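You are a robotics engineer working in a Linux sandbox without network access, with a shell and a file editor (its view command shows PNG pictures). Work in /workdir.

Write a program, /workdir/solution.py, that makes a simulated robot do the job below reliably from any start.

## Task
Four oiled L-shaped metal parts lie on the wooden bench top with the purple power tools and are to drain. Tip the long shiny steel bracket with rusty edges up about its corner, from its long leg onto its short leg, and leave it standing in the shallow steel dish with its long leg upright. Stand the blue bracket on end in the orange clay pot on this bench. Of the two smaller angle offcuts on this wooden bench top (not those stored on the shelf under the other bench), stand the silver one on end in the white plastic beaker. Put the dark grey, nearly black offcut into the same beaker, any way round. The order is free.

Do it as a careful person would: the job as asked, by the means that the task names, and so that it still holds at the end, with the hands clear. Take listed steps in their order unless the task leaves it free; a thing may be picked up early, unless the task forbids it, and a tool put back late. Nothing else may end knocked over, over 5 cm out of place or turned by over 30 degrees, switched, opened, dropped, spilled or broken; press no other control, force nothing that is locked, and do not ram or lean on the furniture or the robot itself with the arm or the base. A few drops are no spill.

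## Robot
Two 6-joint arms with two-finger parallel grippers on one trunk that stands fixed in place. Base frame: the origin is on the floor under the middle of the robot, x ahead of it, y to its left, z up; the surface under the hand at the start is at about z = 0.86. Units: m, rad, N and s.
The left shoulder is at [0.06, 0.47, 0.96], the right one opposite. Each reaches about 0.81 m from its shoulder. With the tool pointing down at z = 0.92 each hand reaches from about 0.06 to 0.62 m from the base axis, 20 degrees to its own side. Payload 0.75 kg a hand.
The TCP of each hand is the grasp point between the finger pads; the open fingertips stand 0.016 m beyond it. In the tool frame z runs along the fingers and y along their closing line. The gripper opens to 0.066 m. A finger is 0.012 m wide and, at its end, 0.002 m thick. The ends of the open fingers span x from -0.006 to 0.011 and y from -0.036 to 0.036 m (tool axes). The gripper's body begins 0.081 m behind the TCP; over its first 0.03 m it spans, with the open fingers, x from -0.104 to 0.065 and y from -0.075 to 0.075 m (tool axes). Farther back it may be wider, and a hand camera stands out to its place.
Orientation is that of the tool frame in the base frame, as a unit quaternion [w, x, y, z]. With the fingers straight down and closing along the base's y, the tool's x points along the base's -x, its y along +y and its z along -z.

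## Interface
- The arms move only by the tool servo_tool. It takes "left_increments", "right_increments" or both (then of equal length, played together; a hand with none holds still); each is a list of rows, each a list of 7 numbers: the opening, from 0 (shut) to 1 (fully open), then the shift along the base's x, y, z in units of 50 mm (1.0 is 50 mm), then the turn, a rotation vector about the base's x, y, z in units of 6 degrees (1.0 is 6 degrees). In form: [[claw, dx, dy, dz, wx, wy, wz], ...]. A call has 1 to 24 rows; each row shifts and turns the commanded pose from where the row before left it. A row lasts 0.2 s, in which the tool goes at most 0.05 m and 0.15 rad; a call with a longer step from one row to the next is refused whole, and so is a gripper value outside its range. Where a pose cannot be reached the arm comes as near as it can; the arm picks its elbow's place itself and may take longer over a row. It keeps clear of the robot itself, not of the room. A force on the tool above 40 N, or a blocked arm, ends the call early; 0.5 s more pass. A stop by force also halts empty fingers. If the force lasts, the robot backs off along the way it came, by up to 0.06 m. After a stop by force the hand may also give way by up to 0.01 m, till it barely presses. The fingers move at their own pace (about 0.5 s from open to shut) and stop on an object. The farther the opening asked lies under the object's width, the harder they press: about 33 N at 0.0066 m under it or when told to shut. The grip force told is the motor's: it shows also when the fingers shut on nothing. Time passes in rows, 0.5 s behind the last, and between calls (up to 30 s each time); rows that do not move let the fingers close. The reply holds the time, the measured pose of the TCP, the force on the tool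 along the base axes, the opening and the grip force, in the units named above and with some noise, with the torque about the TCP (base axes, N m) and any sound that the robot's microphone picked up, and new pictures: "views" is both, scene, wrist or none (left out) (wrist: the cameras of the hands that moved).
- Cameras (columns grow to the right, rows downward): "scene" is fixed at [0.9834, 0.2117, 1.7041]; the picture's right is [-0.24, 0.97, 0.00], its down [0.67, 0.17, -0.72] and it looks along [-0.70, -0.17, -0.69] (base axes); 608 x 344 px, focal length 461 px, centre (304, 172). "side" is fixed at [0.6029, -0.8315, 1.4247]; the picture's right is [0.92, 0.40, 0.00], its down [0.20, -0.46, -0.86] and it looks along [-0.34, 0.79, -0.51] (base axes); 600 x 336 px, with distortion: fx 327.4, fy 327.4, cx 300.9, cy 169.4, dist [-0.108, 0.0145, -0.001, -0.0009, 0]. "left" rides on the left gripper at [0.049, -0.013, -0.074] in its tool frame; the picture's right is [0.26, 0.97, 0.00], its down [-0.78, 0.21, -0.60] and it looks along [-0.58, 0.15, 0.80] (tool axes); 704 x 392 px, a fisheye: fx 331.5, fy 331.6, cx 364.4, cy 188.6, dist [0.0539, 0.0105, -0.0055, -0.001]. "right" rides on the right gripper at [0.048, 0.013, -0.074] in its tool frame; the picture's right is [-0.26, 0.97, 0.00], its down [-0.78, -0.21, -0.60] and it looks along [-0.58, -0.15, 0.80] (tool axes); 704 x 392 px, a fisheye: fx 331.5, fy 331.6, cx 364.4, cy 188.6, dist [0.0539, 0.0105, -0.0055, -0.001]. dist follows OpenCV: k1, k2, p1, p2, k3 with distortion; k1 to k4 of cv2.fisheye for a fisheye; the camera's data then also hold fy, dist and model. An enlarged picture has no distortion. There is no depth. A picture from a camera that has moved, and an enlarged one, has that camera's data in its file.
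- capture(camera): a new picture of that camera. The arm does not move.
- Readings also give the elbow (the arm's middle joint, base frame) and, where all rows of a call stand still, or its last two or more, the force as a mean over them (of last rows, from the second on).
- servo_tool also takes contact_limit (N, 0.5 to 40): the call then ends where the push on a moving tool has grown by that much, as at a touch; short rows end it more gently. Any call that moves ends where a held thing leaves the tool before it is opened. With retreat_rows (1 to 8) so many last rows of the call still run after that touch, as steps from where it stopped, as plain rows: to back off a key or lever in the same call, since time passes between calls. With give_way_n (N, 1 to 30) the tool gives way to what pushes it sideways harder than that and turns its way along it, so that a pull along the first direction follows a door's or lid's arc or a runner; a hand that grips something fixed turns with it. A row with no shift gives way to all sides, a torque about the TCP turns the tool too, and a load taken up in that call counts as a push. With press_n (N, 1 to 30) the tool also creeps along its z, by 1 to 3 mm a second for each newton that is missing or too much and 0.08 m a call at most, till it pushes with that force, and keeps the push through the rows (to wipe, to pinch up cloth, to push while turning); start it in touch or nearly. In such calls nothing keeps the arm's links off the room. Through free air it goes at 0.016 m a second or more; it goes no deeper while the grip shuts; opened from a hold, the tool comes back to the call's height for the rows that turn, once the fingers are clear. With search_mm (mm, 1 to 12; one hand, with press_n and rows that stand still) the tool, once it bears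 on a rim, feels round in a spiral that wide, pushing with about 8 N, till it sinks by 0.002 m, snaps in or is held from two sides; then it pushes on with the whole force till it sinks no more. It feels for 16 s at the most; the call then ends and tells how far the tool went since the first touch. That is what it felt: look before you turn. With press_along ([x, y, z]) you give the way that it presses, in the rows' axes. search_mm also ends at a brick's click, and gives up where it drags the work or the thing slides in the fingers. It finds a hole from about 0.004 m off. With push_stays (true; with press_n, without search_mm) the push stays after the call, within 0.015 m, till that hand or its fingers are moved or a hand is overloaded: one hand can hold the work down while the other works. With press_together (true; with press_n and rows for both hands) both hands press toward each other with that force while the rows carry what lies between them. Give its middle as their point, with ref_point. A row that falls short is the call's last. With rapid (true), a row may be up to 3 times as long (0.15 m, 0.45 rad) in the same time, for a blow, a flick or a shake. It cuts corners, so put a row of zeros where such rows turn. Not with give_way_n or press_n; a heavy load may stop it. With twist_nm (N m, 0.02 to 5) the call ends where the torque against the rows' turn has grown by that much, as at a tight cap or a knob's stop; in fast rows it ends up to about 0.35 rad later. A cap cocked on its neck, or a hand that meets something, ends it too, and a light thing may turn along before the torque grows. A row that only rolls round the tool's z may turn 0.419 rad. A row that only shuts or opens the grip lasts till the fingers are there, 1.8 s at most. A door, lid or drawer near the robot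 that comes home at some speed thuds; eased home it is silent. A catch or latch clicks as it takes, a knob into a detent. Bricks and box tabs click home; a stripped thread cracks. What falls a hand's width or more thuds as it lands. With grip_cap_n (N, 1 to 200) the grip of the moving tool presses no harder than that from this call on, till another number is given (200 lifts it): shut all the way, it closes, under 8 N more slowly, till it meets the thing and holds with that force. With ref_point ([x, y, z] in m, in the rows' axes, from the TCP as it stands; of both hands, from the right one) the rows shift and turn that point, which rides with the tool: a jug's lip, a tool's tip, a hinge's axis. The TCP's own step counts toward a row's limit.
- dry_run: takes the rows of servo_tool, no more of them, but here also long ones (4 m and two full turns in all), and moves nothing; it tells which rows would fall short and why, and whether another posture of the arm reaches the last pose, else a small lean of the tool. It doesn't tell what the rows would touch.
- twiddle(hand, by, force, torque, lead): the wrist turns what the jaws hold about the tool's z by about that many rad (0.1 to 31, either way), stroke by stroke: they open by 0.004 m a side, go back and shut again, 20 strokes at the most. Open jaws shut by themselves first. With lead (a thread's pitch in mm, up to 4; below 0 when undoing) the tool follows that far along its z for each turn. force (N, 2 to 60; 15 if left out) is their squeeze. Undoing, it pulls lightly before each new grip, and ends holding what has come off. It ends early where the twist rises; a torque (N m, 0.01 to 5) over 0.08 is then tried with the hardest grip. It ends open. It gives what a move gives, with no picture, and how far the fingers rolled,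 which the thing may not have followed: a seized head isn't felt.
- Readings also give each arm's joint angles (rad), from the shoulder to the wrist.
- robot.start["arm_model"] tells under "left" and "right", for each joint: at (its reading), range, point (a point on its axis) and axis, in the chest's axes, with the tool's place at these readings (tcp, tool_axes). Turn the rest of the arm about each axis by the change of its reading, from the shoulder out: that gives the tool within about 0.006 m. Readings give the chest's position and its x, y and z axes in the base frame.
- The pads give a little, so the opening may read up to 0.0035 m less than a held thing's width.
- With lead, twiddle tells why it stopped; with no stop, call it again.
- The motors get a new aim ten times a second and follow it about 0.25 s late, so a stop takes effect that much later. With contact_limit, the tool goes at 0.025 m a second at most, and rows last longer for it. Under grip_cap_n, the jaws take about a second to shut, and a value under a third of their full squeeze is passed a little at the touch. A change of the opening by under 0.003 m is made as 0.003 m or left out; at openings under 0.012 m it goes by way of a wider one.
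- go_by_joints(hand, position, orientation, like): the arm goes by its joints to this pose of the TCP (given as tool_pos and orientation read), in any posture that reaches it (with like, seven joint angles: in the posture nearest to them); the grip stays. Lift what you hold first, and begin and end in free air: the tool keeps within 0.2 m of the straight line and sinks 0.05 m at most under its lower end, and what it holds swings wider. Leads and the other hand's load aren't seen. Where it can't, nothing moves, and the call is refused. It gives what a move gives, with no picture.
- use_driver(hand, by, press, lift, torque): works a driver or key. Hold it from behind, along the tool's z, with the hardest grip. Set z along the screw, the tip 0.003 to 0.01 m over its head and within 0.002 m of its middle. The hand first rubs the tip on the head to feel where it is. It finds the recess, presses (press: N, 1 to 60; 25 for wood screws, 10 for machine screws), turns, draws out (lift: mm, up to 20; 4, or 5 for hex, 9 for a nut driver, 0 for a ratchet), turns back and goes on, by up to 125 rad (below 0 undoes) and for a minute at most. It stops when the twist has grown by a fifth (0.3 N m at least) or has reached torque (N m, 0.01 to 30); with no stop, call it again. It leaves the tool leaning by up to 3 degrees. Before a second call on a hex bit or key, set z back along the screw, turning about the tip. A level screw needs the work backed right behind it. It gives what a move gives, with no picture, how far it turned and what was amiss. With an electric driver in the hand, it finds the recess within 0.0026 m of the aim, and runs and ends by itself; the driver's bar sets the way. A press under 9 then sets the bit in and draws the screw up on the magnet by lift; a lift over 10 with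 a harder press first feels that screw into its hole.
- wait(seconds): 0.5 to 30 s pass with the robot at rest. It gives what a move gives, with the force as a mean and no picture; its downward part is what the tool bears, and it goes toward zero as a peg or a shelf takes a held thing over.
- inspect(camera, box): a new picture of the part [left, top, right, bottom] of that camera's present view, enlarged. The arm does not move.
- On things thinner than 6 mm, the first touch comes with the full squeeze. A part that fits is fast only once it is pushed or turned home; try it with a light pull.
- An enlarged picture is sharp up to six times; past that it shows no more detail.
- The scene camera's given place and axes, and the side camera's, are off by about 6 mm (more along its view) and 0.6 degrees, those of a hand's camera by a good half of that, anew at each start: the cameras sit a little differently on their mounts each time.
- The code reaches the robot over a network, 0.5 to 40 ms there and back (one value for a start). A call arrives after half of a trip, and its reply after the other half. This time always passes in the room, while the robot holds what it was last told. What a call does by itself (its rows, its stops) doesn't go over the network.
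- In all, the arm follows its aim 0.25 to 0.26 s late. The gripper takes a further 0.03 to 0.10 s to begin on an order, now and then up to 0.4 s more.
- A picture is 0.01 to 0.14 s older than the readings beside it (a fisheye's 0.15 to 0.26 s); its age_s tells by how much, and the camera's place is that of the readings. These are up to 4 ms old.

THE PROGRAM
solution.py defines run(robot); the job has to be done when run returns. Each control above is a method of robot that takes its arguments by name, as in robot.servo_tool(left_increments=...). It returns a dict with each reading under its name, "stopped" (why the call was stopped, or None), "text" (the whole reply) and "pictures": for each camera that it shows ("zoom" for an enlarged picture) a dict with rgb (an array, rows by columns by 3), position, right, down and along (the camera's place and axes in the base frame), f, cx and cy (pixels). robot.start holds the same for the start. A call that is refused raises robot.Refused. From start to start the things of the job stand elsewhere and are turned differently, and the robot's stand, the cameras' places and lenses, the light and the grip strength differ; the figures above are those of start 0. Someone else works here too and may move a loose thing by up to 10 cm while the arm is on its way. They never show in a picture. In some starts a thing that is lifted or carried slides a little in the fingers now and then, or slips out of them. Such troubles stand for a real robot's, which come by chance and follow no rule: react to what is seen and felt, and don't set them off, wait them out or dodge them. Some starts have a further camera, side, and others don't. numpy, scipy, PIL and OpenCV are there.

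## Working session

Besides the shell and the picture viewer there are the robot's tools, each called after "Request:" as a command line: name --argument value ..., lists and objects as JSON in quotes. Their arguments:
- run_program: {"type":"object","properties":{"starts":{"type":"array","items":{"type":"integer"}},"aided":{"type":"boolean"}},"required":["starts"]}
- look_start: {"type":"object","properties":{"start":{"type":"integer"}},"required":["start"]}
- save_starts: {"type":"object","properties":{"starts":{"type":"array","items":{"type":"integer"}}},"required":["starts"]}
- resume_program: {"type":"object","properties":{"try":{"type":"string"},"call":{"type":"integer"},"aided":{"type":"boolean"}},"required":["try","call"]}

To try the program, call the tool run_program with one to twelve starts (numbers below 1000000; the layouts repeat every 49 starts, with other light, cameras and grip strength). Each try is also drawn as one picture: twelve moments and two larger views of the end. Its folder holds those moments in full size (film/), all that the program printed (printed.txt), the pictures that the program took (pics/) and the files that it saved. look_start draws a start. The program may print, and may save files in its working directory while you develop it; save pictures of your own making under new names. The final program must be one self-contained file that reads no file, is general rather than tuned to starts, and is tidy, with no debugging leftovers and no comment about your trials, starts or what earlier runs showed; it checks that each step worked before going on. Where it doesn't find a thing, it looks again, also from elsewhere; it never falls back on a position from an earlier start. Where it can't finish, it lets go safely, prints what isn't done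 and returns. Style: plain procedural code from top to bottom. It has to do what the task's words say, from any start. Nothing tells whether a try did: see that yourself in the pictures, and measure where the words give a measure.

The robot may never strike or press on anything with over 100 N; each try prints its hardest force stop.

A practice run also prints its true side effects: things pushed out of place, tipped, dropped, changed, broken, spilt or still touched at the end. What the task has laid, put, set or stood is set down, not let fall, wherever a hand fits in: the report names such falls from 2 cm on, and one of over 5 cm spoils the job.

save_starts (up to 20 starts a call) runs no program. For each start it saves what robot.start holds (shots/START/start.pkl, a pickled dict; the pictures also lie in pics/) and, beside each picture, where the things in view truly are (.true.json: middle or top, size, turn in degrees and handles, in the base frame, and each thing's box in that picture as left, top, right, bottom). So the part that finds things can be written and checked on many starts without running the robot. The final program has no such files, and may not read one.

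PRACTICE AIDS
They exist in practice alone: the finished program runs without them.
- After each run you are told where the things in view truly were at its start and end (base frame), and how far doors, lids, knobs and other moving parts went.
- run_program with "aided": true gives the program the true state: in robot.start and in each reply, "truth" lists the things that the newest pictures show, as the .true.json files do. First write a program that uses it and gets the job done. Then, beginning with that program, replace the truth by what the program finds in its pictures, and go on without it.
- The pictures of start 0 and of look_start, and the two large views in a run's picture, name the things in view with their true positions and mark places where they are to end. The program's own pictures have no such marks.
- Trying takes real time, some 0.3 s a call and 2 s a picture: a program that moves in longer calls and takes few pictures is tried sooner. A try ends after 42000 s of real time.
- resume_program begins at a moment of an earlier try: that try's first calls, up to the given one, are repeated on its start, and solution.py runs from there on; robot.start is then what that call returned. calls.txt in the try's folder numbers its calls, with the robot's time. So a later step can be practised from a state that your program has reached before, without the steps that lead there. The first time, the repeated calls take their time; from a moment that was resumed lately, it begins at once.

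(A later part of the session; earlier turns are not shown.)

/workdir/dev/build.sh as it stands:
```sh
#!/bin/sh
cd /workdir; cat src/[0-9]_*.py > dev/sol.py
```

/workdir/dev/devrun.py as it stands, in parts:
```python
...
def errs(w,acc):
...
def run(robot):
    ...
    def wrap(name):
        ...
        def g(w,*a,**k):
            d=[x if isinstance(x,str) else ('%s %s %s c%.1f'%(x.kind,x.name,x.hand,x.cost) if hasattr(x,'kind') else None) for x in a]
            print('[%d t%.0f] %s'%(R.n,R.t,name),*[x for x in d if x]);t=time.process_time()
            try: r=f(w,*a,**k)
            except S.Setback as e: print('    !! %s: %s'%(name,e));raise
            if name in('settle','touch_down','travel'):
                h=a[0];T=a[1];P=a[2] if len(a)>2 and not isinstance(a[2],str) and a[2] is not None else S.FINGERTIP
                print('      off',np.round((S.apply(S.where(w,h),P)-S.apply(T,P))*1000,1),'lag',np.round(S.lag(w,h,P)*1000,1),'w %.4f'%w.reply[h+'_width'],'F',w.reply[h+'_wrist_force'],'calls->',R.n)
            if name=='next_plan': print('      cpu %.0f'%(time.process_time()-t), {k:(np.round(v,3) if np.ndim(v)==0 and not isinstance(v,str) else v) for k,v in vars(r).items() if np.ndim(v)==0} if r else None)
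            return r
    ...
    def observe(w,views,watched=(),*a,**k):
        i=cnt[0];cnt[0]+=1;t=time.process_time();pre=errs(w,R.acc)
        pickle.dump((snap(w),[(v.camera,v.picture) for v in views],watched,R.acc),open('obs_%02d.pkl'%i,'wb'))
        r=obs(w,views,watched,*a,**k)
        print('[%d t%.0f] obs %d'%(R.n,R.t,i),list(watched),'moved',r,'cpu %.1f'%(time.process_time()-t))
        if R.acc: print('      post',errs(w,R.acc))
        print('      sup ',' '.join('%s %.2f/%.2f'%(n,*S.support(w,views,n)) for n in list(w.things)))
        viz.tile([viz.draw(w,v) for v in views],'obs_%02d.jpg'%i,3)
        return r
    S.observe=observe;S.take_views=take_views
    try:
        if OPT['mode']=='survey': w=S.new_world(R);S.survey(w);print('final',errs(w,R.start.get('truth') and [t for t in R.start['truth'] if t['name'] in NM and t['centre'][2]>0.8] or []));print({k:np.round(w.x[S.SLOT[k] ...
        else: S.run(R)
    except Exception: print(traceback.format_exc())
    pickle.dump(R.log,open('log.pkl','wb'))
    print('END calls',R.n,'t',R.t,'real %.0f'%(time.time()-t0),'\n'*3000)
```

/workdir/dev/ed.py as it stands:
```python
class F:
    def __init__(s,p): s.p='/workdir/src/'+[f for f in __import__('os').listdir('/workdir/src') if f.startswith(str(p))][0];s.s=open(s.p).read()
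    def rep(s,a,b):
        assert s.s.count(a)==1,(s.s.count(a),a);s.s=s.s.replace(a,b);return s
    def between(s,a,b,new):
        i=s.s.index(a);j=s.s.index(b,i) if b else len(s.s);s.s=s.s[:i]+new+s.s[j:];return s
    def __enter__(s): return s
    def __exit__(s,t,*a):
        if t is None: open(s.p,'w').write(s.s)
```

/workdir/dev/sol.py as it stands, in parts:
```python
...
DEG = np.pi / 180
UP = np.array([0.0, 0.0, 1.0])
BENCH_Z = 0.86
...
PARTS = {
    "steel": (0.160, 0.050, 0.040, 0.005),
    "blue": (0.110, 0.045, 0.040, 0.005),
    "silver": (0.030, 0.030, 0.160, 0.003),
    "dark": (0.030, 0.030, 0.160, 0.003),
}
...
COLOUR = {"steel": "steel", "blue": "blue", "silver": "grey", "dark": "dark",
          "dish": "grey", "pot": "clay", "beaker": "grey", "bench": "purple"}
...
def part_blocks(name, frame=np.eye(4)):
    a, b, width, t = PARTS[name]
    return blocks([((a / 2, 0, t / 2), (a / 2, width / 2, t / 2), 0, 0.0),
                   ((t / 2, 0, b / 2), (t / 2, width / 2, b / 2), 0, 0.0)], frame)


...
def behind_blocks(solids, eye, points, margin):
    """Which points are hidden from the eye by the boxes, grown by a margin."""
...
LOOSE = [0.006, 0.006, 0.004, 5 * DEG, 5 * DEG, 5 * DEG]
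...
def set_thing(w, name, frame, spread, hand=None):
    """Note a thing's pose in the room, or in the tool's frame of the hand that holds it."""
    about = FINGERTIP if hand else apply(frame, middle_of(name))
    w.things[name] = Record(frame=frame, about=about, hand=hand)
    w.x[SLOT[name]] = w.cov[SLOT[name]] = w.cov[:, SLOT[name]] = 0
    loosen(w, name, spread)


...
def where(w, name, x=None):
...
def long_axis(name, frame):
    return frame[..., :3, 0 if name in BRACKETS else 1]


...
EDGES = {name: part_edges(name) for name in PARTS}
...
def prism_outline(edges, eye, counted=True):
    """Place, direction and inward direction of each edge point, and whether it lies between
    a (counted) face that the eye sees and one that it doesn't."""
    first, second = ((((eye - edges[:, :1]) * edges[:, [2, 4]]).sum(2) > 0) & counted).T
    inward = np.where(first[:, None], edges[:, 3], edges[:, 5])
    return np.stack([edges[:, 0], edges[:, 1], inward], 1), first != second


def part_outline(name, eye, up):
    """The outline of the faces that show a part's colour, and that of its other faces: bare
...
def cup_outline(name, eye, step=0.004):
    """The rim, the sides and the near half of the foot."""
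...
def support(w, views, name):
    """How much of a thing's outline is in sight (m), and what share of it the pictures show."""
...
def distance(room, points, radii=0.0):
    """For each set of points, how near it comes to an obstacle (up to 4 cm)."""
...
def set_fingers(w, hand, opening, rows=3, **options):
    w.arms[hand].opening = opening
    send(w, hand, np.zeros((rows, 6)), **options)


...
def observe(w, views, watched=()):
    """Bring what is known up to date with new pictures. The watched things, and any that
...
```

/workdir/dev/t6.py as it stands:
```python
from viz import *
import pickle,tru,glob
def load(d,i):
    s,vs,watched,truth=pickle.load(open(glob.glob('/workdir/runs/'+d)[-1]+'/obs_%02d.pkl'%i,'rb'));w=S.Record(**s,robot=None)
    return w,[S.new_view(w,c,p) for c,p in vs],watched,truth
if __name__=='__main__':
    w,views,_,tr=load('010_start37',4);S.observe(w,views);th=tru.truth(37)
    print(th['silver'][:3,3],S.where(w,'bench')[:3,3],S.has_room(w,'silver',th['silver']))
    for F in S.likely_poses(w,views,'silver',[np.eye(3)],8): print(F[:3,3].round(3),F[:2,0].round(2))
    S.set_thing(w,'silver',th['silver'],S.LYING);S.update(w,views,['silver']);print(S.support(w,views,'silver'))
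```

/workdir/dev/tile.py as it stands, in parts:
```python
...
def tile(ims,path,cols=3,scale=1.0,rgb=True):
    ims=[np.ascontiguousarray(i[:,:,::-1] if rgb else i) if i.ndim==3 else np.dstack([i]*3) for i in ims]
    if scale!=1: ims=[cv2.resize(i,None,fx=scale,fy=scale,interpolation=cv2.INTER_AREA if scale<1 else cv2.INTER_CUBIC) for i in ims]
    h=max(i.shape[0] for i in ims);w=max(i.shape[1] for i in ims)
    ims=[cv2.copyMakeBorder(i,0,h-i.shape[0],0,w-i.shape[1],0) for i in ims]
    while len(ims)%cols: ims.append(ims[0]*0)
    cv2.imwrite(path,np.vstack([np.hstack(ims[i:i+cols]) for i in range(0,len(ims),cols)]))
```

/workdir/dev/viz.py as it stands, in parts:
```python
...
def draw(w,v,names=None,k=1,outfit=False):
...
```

```bash
cd /workdir/dev; python - <<'E'
from ed import F
with F(2) as f:
    f.rep('''    "": [0.005] * 3 + [0.35 * DEG] * 3,   # the camera on its mount
''','')
    f.rep('''    " drift": [0.002] * 3 + [0.35 * DEG] * 3,
''','''    " drift": [0.002] * 3 + [0.35 * DEG] * 3,
    "": [0.005] * 3 + [0.35 * DEG] * 3,   # the camera on its mount
''')
E
sh build.sh; export OMP_NUM_THREADS=1 OPENBLAS_NUM_THREADS=1; cat > prof.py <<'E'
from t6 import *
import cProfile,pstats,time,devrun
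ims=[]
for run,idx in (('011_start3',(7,8,9,10,11)),('011_start6',range(4,30))):
 for i in idx:
  o=[]
  for R in (-2,0.9):
    S.RUST=R
    w,views,wa,tr=load(run,i);w.lost={};t=time.time()
    if 'steel' not in wa: break
    try: S.observe(w,views,wa)
    except S.Setback as e: print(e)
    o.append('%.1fs '%(time.time()-t)+' '.join('%s %.2f/%.2f'%(n,*S.support(w,views,n)) for n in wa if n in w.things)+' '+devrun.errs(w,tr).split('steel')[-1].split(')')[0])
    if run[-1]=='3' and i in(9,11): ims+=[draw(w,v) for v in views]
  if o: print(run,i,' | '.join(o))
tile(ims,'/tmp/a.png',3,0.85)
E
python prof.py
```

```text
011_start3 7 0.6s steel 0.97/0.79 (-0 -0 -0 y1 | 0.6s steel 0.97/0.79 (-0 -0 -0 y1
011_start3 8 0.7s steel 1.11/0.81 (0 -1 0 t78/78 | 0.7s steel 1.14/0.65 (2 -1 6 t78/78
011_start3 9 0.5s steel 0.95/0.66 dish 0.73/0.84 (2 -0 -1 t80/80 | 0.5s steel 1.11/0.56 dish 0.72/0.88 (1 0 -0 t80/80
011_start3 10 0.5s steel 0.96/0.65 dish 0.75/0.90 (1 -1 2 t89/89 | 2.6s steel 1.15/0.44 dish 0.74/0.88 (1 1 3 t89/89
011_start3 11 0.6s steel 0.69/0.55 (-1 3 1 t88/90 | 3.1s steel 0.47/0.51 (-110 253 -79 y70 t163/90
011_start6 12 0.6s steel 1.01/0.82 (-4 5 0 y-0 | 0.6s steel 1.01/0.82 (-4 5 0 y-0
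011_start6 13 0.5s steel 0.76/0.90 (-4 5 0 y-0 | 0.5s steel 0.76/0.90 (-4 5 0 y-0
011_start6 14 0.6s steel 0.76/0.59 (-2 7 1 t89/88 | 0.6s steel 0.81/0.72 (-4 5 1 t88/88
011_start6 15 0.4s steel 0.62/0.72 dish 0.72/0.85 (-5 2 4 t60/61 | 0.4s steel 0.72/0.64 dish 0.70/0.85 (-6 8 -4 t61/61
011_start6 16 0.4s steel 0.63/0.77 dish 0.67/0.87 (-5 5 2 t61/61 | 2.4s steel 0.67/0.64 dish 0.67/0.87 (-4 4 2 t61/61
011_start6 17 0.4s steel 0.62/0.75 dish 0.70/0.86 (-5 3 4 t59/60 | 0.4s steel 0.65/0.63 dish 0.70/0.86 (-4 2 6 t61/60
011_start6 18 0.4s steel 0.65/0.74 dish 0.70/0.87 (-6 4 1 t61/61 | 0.4s steel 0.69/0.57 dish 0.70/0.87 (-9 4 3 t62/61
the steel bracket isn't where it was
the steel bracket isn't where it was
011_start6 19 3.4s  pot(-4 5 0 | 3.5s  pot(-4 5 0
```

View /tmp/a.png

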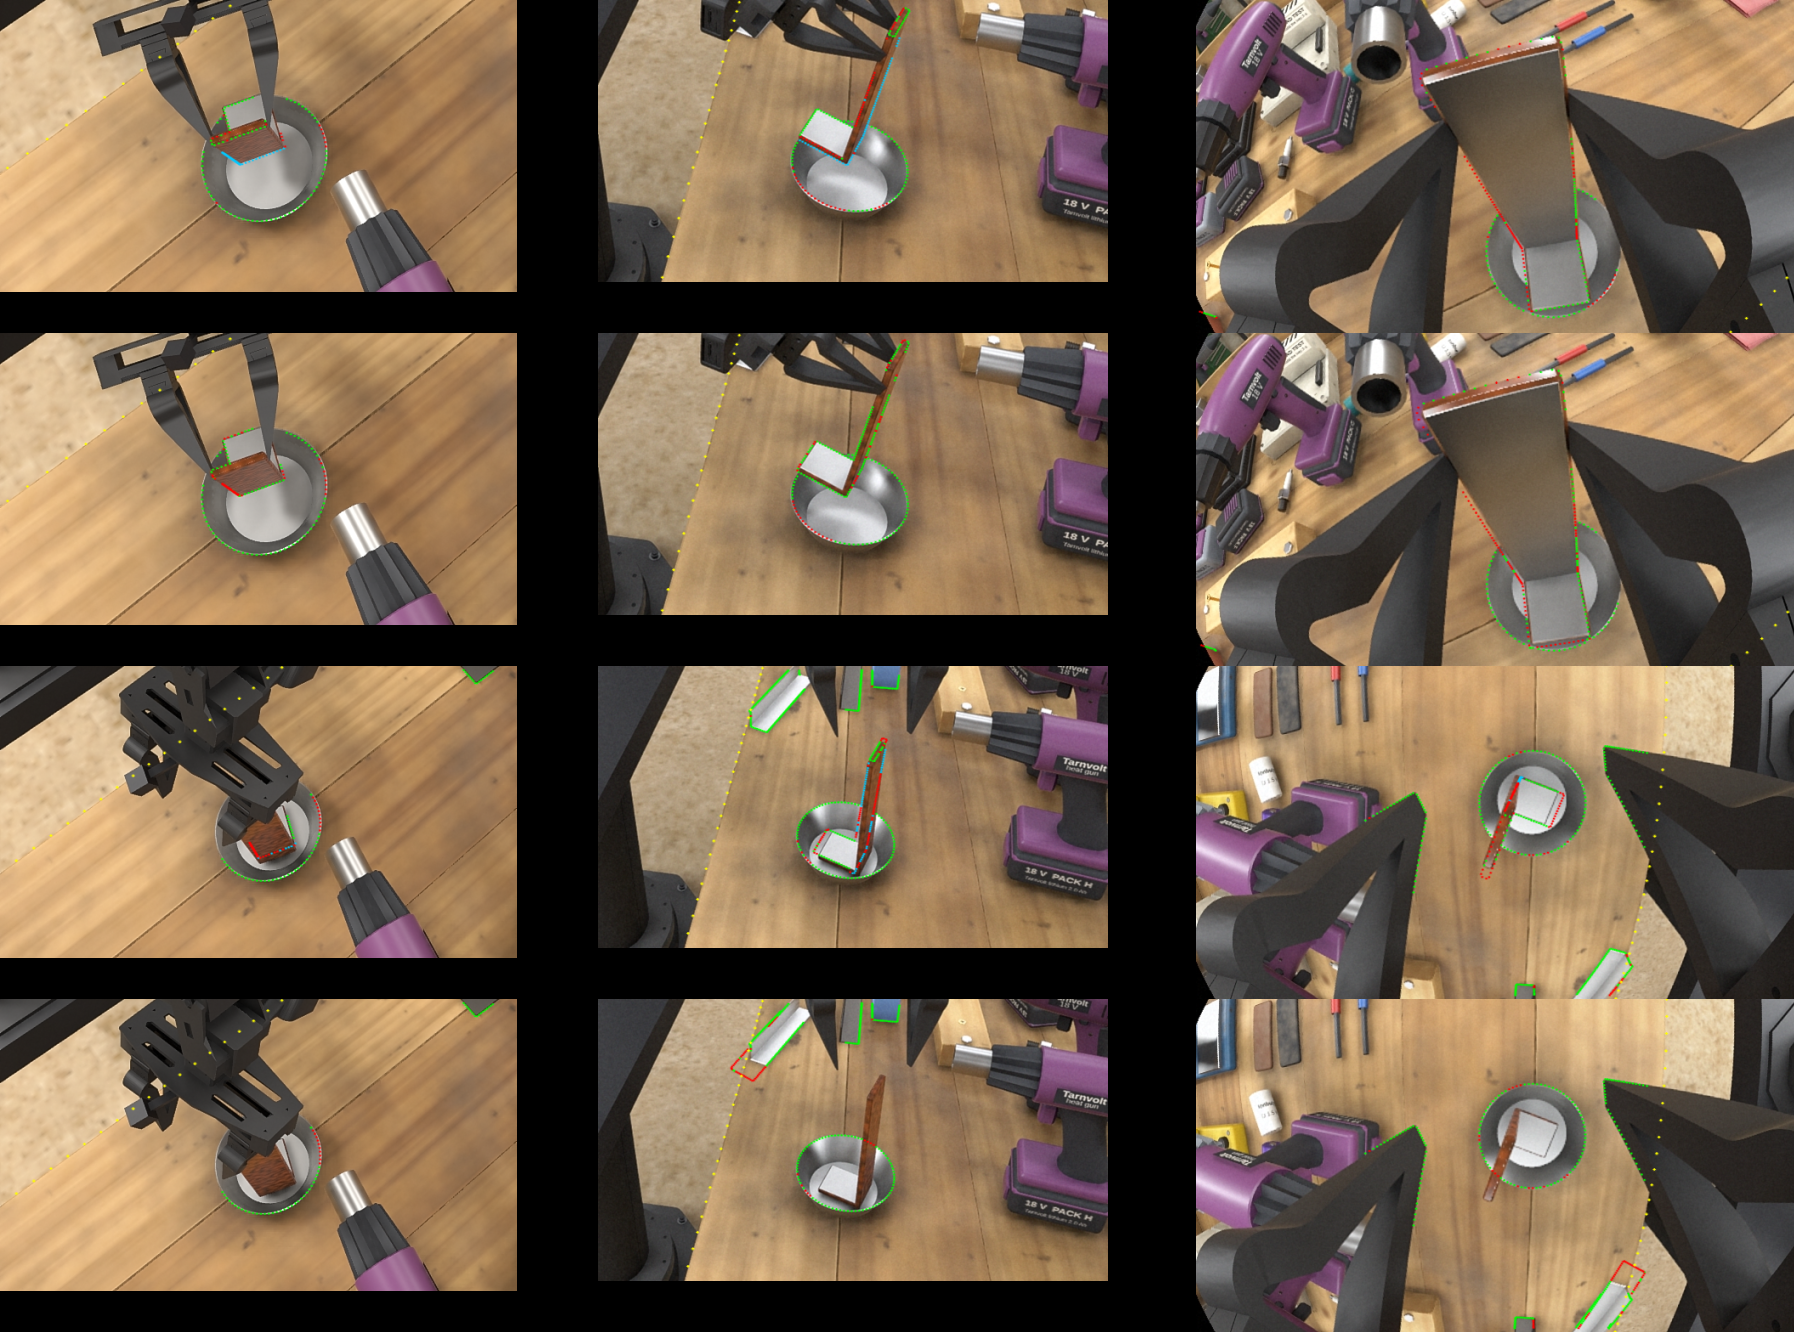

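```bash
cd /workdir/dev; python - <<'E'
from ed import F
with F(3) as f:
    f.between('def part_outline(','def cup_outline(','''def part_outline(name, colour, eye, up):
    """The outline of the faces that show a colour, and that of the part's other faces: bare metal
    mirrors the wood, unless it faces upward or mirrors a leg that does. The steel bracket is
    bare on its inner faces only; the others have the colour of clay."""
    edges, solids = EDGES[name], part_blocks(name)
    points, normals = edges[:, 0], edges[:, [2, 4]]
    inner = np.isclose((normals * edges[:, :1]).sum(2), PARTS[name][3])
    faces = inner ^ (colour == "clay") if name == "steel" else True
    lit = (normals @ up > 0.4) | (inner & (max(up[0], up[2]) > 0.7)) | (colour in ("blue", "clay"))
    lit_rows, lit_rim = prism_outline(edges, eye, faces & lit)
    rows, rim = prism_outline(edges, eye)
    backed = behind_blocks(solids, 2 * points - eye, points, -0.0002)
    keep = ~behind_blocks(solids, eye, points, -0.0002) & ~(backed & rim)
    return lit_rows[lit_rim & keep], rows[rim & keep & prism_outline(edges, eye, faces & ~lit)[1]]


''')
    f.rep('return part_outline(name, eye, up)','return part_outline(name, colour, eye, up)')
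    f.rep('''        colours = ("purple", "pale") if name == "bench" else (COLOUR.get(name, "dark"),)
''','''        colours = TWO_COLOURS.get(name, [COLOUR.get(name, "dark")])
''')
    f.rep('''    gaps = np.min([distance(others, points[:, None])]
''','''    gaps = np.min([distance(others, np.stack([points, points * (1, 1, 0) + (BENCH_Z + 0.002) * UP], 1))]
''')
with F(1) as f:
    f.rep('TITLE = {','TWO_COLOURS = {"steel": ("grey", "clay"), "bench": ("purple", "pale")}\nTITLE = {')
with F(2) as f:
    f.rep('GRIPPED =','STOOD = [0.004, 0.004, 0.002, 4 * DEG, 4 * DEG, 4 * DEG]\nGRIPPED =')
with F(6) as f:
    f.rep('''    set_thing(w, name, where(w, name), LOOSE)
    set_fingers(w, hand, w.reply''','''    set_thing(w, name, where(w, name), STOOD)
    set_fingers(w, hand, w.reply''')
E
sh build.sh; export OMP_NUM_THREADS=1 OPENBLAS_NUM_THREADS=1; sed -i 's/for R in (-2,0.9)/for R in (0,)/; s/i in(9,11): ims/i in(7,9,11) or run[-1]=="6" and i==19: ims/' prof.py
python prof.py
```

```text
011_start3 7 0.7s steel 1.57/0.81 (-0 -0 -0 y1
011_start3 8 0.7s steel 1.90/0.69 (0 -0 -0 t78/78
011_start3 9 3.3s steel 1.41/0.60 dish 0.72/0.85 (2 1 0 t81/80
011_start3 10 0.5s steel 1.46/0.71 dish 0.75/0.78 (1 -0 1 t90/89
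011_start3 11 0.6s steel 1.27/0.76 (1 -1 1 t90/90
011_start6 12 0.6s steel 1.56/0.75 (-4 5 0 y-0
011_start6 13 0.5s steel 1.05/0.81 (-4 5 0 y-0
011_start6 14 0.6s steel 1.33/0.72 (-5 4 0 t88/88
011_start6 15 0.4s steel 1.11/0.76 dish 0.71/0.86 (-6 5 1 t62/61
011_start6 16 0.4s steel 0.98/0.72 dish 0.67/0.87 (-6 5 0 t61/61
011_start6 17 0.4s steel 0.96/0.69 dish 0.69/0.86 (-6 5 0 t60/60
011_start6 18 3.0s steel 1.00/0.68 dish 0.69/0.87 (-6 5 0 t61/61
the steel bracket isn't where it was
011_start6 19 3.5s  pot(-4 5 0
```

View /tmp/a.png

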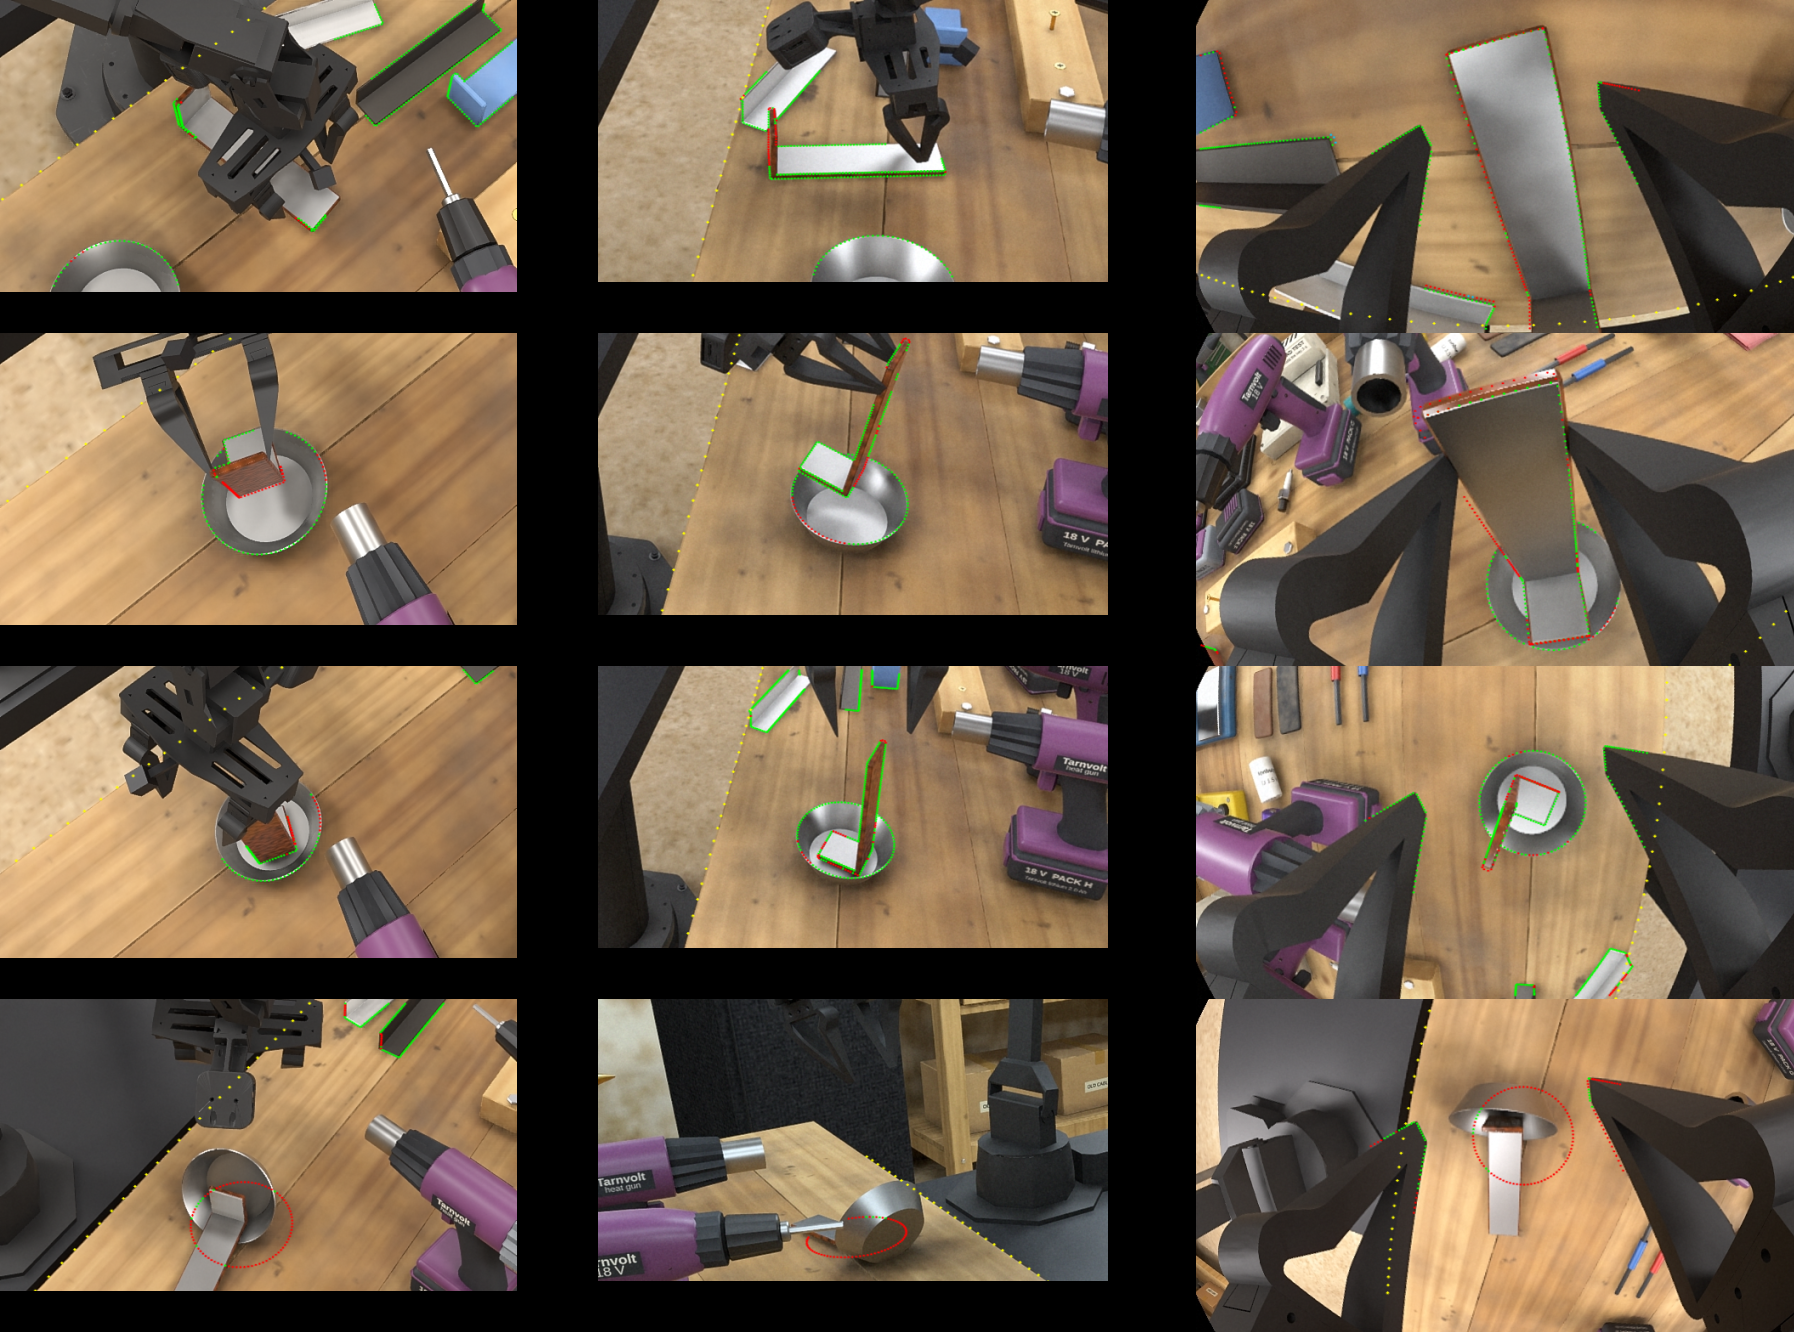

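```bash
cd /workdir/dev; python - <<'E'
s=open('devrun.py').read()
s=s.replace("P=a[2] if len(a)>2 and not isinstance(a[2],str) and a[2] is not None else S.FINGERTIP","P=a[2] if len(a)>2 and isinstance(a[2],np.ndarray) else S.FINGERTIP")
a=s.index("        r=obs(w,views,watched");b=s.index("    S.observe=observe")
s=s[:a]+'''        moved.clear()
        try: obs(w,views,watched,*a,**k)
        finally:
            print('[%d t%.0f] obs %d'%(R.n,R.t,i),list(watched),*(['MOVED',moved] if moved else []),'cpu %.1f'%(time.process_time()-t),' '.join('%.2f/%.2f'%S.support(w,views,n) for n in watched if n in w.things))
            if R.acc: print('      post',errs(w,R.acc))
            for n in watched:
                if n in S.PARTS and n in w.things and abs(S.long_axis(n,S.where(w,n))[2])>.3: print('      up %.0f'%np.degrees(np.arccos(min(1,abs(S.long_axis(n,S.where(w,n))[2])))))
            viz.tile([viz.draw(w,v) for v in views],'obs_%02d.jpg'%i,3)
    moved=[];bp=S.better_pose
    def better_pose(w,views,name,watched):
        r=bp(w,views,name,watched)
        if r is not None: moved.append(name)
        return r
    S.better_pose=better_pose
'''+s[b:]
s=s.replace("if np.ndim(v)==0} if r else None)","if np.ndim(v)==0 and k in('first','last','slide','facing','opening','then')} if r else None)")
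open('devrun.py','w').write(s)
E
echo '{"mode":"full","wrap":["travel","settle","touch_down","next_plan","pick","tip_up","stand_in_cup","lay_down","let_go","get_clear","survey","seek","check_cup","set_down_here"]}' > opt.json; sh build.sh; df -h /workdir | tail -1
```

```text
/dev/vda        252G  2.6G   79G   4% /
```

Request:
run_program --starts '[0,6]' --aided true

```text
start 0: the program ran to its end; ended at 557 s after 368 calls; force stops 0; side effects: none; picture: runs/012_start0/film.png
truly, at the start (base frame, m): gate bracket middle [0.346, -0.38, 0.885], turned 78.0 degrees; steel parts dish middle [0.459, -0.357, 0.876], turned -86.0 degrees; powder coated bracket middle [0.464, -0.126, 0.882], turned -109.0 degrees; clay pot middle [0.488, 0.111, 0.906], turned 108.0 degrees; angle offcut middle [0.268, -0.074, 0.875], turned -91.0 degrees; plastic beaker middle [0.338, 0.101, 0.93], turned 102.0 degrees; angle offcut middle [0.384, -0.136, 0.875], turned -99.0 degrees; driver drill chuck middle [0.565, -0.236, 1.036], turned to 0.0 degrees (shut 0.0, open 360.0); heat gun trigger middle [0.6, -0.44, 0.992], slid to -0.0 (shut 0.0, open 0.007); heat gun middle [0.605, -0.441, 0.99], turned -10.0 degrees; spare trimmer guard middle [0.558, 0.52, 0.873], turned -90.0 degrees; driver drill trigger middle [0.66, -0.27, 0.994], slid to -0.0 (shut 0.0, open 0.007); driver drill direction slider middle [0.679, -0.274, 1.01], slid to 0.0 (shut 0.0, open 0.006); driver drill middle [0.662, -0.271, 0.987], turned -20.0 degrees; right batten screw middle [0.565, -0.15, 0.884], slid to 0.02 (shut 0.0, open 0.02); sponge middle [0.565, 0.33, 0.878]
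truly, at the end (base frame, m): gate bracket middle [0.46, -0.356, 0.944], turned 84.0 degrees; steel parts dish middle [0.459, -0.357, 0.876], turned -86.0 degrees; powder coated bracket middle [0.489, 0.109, 0.94], turned 91.0 degrees; clay pot middle [0.488, 0.112, 0.906], turned 111.0 degrees; angle offcut middle [0.324, 0.1, 0.944], turned 13.0 degrees; plastic beaker middle [0.338, 0.101, 0.93], turned 102.0 degrees; angle offcut middle [0.364, 0.101, 0.944], turned -167.0 degrees; heat gun trigger middle [0.6, -0.44, 0.992], slid to -0.0 (shut 0.0, open 0.007); heat gun middle [0.605, -0.441, 0.99], turned -10.0 degrees; spare trimmer guard middle [0.558, 0.52, 0.873], turned -90.0 degrees; pack H release button middle [0.582, -0.437, 0.881], slid to -0.0 (shut 0.0, open 0.003); driver drill chuck middle [0.565, -0.236, 1.036], turned to 0.0 degrees (shut 0.0, open 360.0)
truly, parts that move: driver drill chuck turns from 0 (shut) to 360 (open) degrees: 0 at the start, 0 to 0 on the way, 0 at the end; heat gun trigger slides from 0 (shut) to 7 (open) mm: -0 at the start, -0 to -0 on the way, -0 at the end; driver drill trigger slides from 0 (shut) to 7 (open) mm: -0 at the start, -0 to -0 on the way, -0 at the end; driver drill direction slider slides from 0 (shut) to 6 (open) mm: 0 at the start, 0 to 0 on the way, 0 at the end; right batten screw slides from 0 (shut) to 20 (open) mm: 20 at the start, 20 to 20 on the way, 20 at the end; middle batten screw slides from 0 (shut) to 20 (open) mm: 0 at the start, 0 to 0 on the way, 0 at the end; left batten screw slides from 0 (shut) to 20 (open) mm: 0 at the start, 0 to 0 on the way, 0 at the end; bits drawer slides from 0 (shut) to 350 (open) mm: 0 at the start, 0 to 0 on the way, 0 at the end

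start 6: the program ran to its end; ended at 563 s after 391 calls; force stops 0; side effects: none; picture: runs/012_start6/film.png
truly, at the start (base frame, m): gate bracket middle [0.254, -0.143, 0.885], turned -131.0 degrees; steel parts dish middle [0.343, -0.358, 0.876], turned 66.0 degrees; powder coated bracket middle [0.402, 0.085, 0.882], turned 68.0 degrees; clay pot middle [0.432, 0.282, 0.906], turned 96.0 degrees; angle offcut middle [0.279, 0.072, 0.875], turned -98.0 degrees; plastic beaker middle [0.259, 0.25, 0.93], turned 157.0 degrees; angle offcut middle [0.335, 0.05, 0.875], turned -90.0 degrees; left batten screw middle [0.515, 0.14, 0.904], slid to 0.0 (shut 0.0, open 0.02); heat gun middle [0.555, -0.291, 0.99], turned -10.0 degrees; middle batten screw middle [0.515, 0.07, 0.904], slid to 0.0 (shut 0.0, open 0.02); glue gun trigger middle [0.58, -0.65, 0.992], slid to -0.0 (shut 0.0, open 0.007); driver drill chuck middle [0.515, -0.085, 1.036], turned to 0.0 degrees (shut 0.0, open 360.0); glue gun switch middle [0.62, -0.652, 1.077], turned to -25.0 degrees (shut -25.0, open 25.0); spliced cable piece middle [0.55, -0.48, 0.864], turned -87.0 degrees; glue gun middle [0.61, -0.647, 0.987], turned 5.0 degrees; spliced cable piece middle [0.59, -0.48, 0.864], turned -87.0 degrees
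truly, at the end (base frame, m): gate bracket middle [0.345, -0.357, 0.944], turned 153.0 degrees; steel parts dish middle [0.343, -0.358, 0.876], turned 66.0 degrees; powder coated bracket middle [0.432, 0.28, 0.941], turned 65.0 degrees; clay pot middle [0.433, 0.283, 0.906], turned 96.0 degrees; angle offcut middle [0.28, 0.244, 0.944], turned 120.0 degrees; plastic beaker middle [0.259, 0.25, 0.93], turned 157.0 degrees; angle offcut middle [0.243, 0.231, 0.944], turned 120.0 degrees; glue gun switch middle [0.62, -0.652, 1.077], turned to -25.0 degrees (shut -25.0, open 25.0); glue gun trigger middle [0.58, -0.65, 0.992], slid to -0.0 (shut 0.0, open 0.007); glue gun middle [0.61, -0.647, 0.987], turned 5.0 degrees; sponge middle [0.515, 0.48, 0.878]; spare trimmer guard middle [0.507, 0.67, 0.873], turned -90.0 degrees; heat gun trigger middle [0.55, -0.29, 0.992], slid to -0.0 (shut 0.0, open 0.007); spliced cable piece middle [0.55, -0.48, 0.864], turned -87.0 degrees; pack J release button middle [0.562, -0.652, 0.881], slid to -0.0 (shut 0.0, open 0.003); heat gun middle [0.555, -0.291, 0.99], turned -10.0 degrees
truly, parts that move: left batten screw slides from 0 (shut) to 20 (open) mm: 0 at the start, 0 to 0 on the way, 0 at the end; middle batten screw slides from 0 (shut) to 20 (open) mm: 0 at the start, 0 to 0 on the way, 0 at the end; glue gun trigger slides from 0 (shut) to 7 (open) mm: -0 at the start, -0 to -0 on the way, -0 at the end; driver drill chuck turns from 0 (shut) to 360 (open) degrees: 0 at the start, 0 to 0 on the way, 0 at the end; glue gun switch turns from -25 (shut) to 25 (open) degrees: -25 at the start, -25 to -25 on the way, -25 at the end; pack J release button slides from 0 (shut) to 3 (open) mm: -0 at the start, -0 to -0 on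 the way, -0 at the end; driver drill trigger slides from 0 (shut) to 7 (open) mm: -0 at the start, -0 to -0 on the way, -0 at the end; driver drill direction slider slides from 0 (shut) to 6 (open) mm: 0 at the start, 0 to 0 on the way, 0 at the end
```

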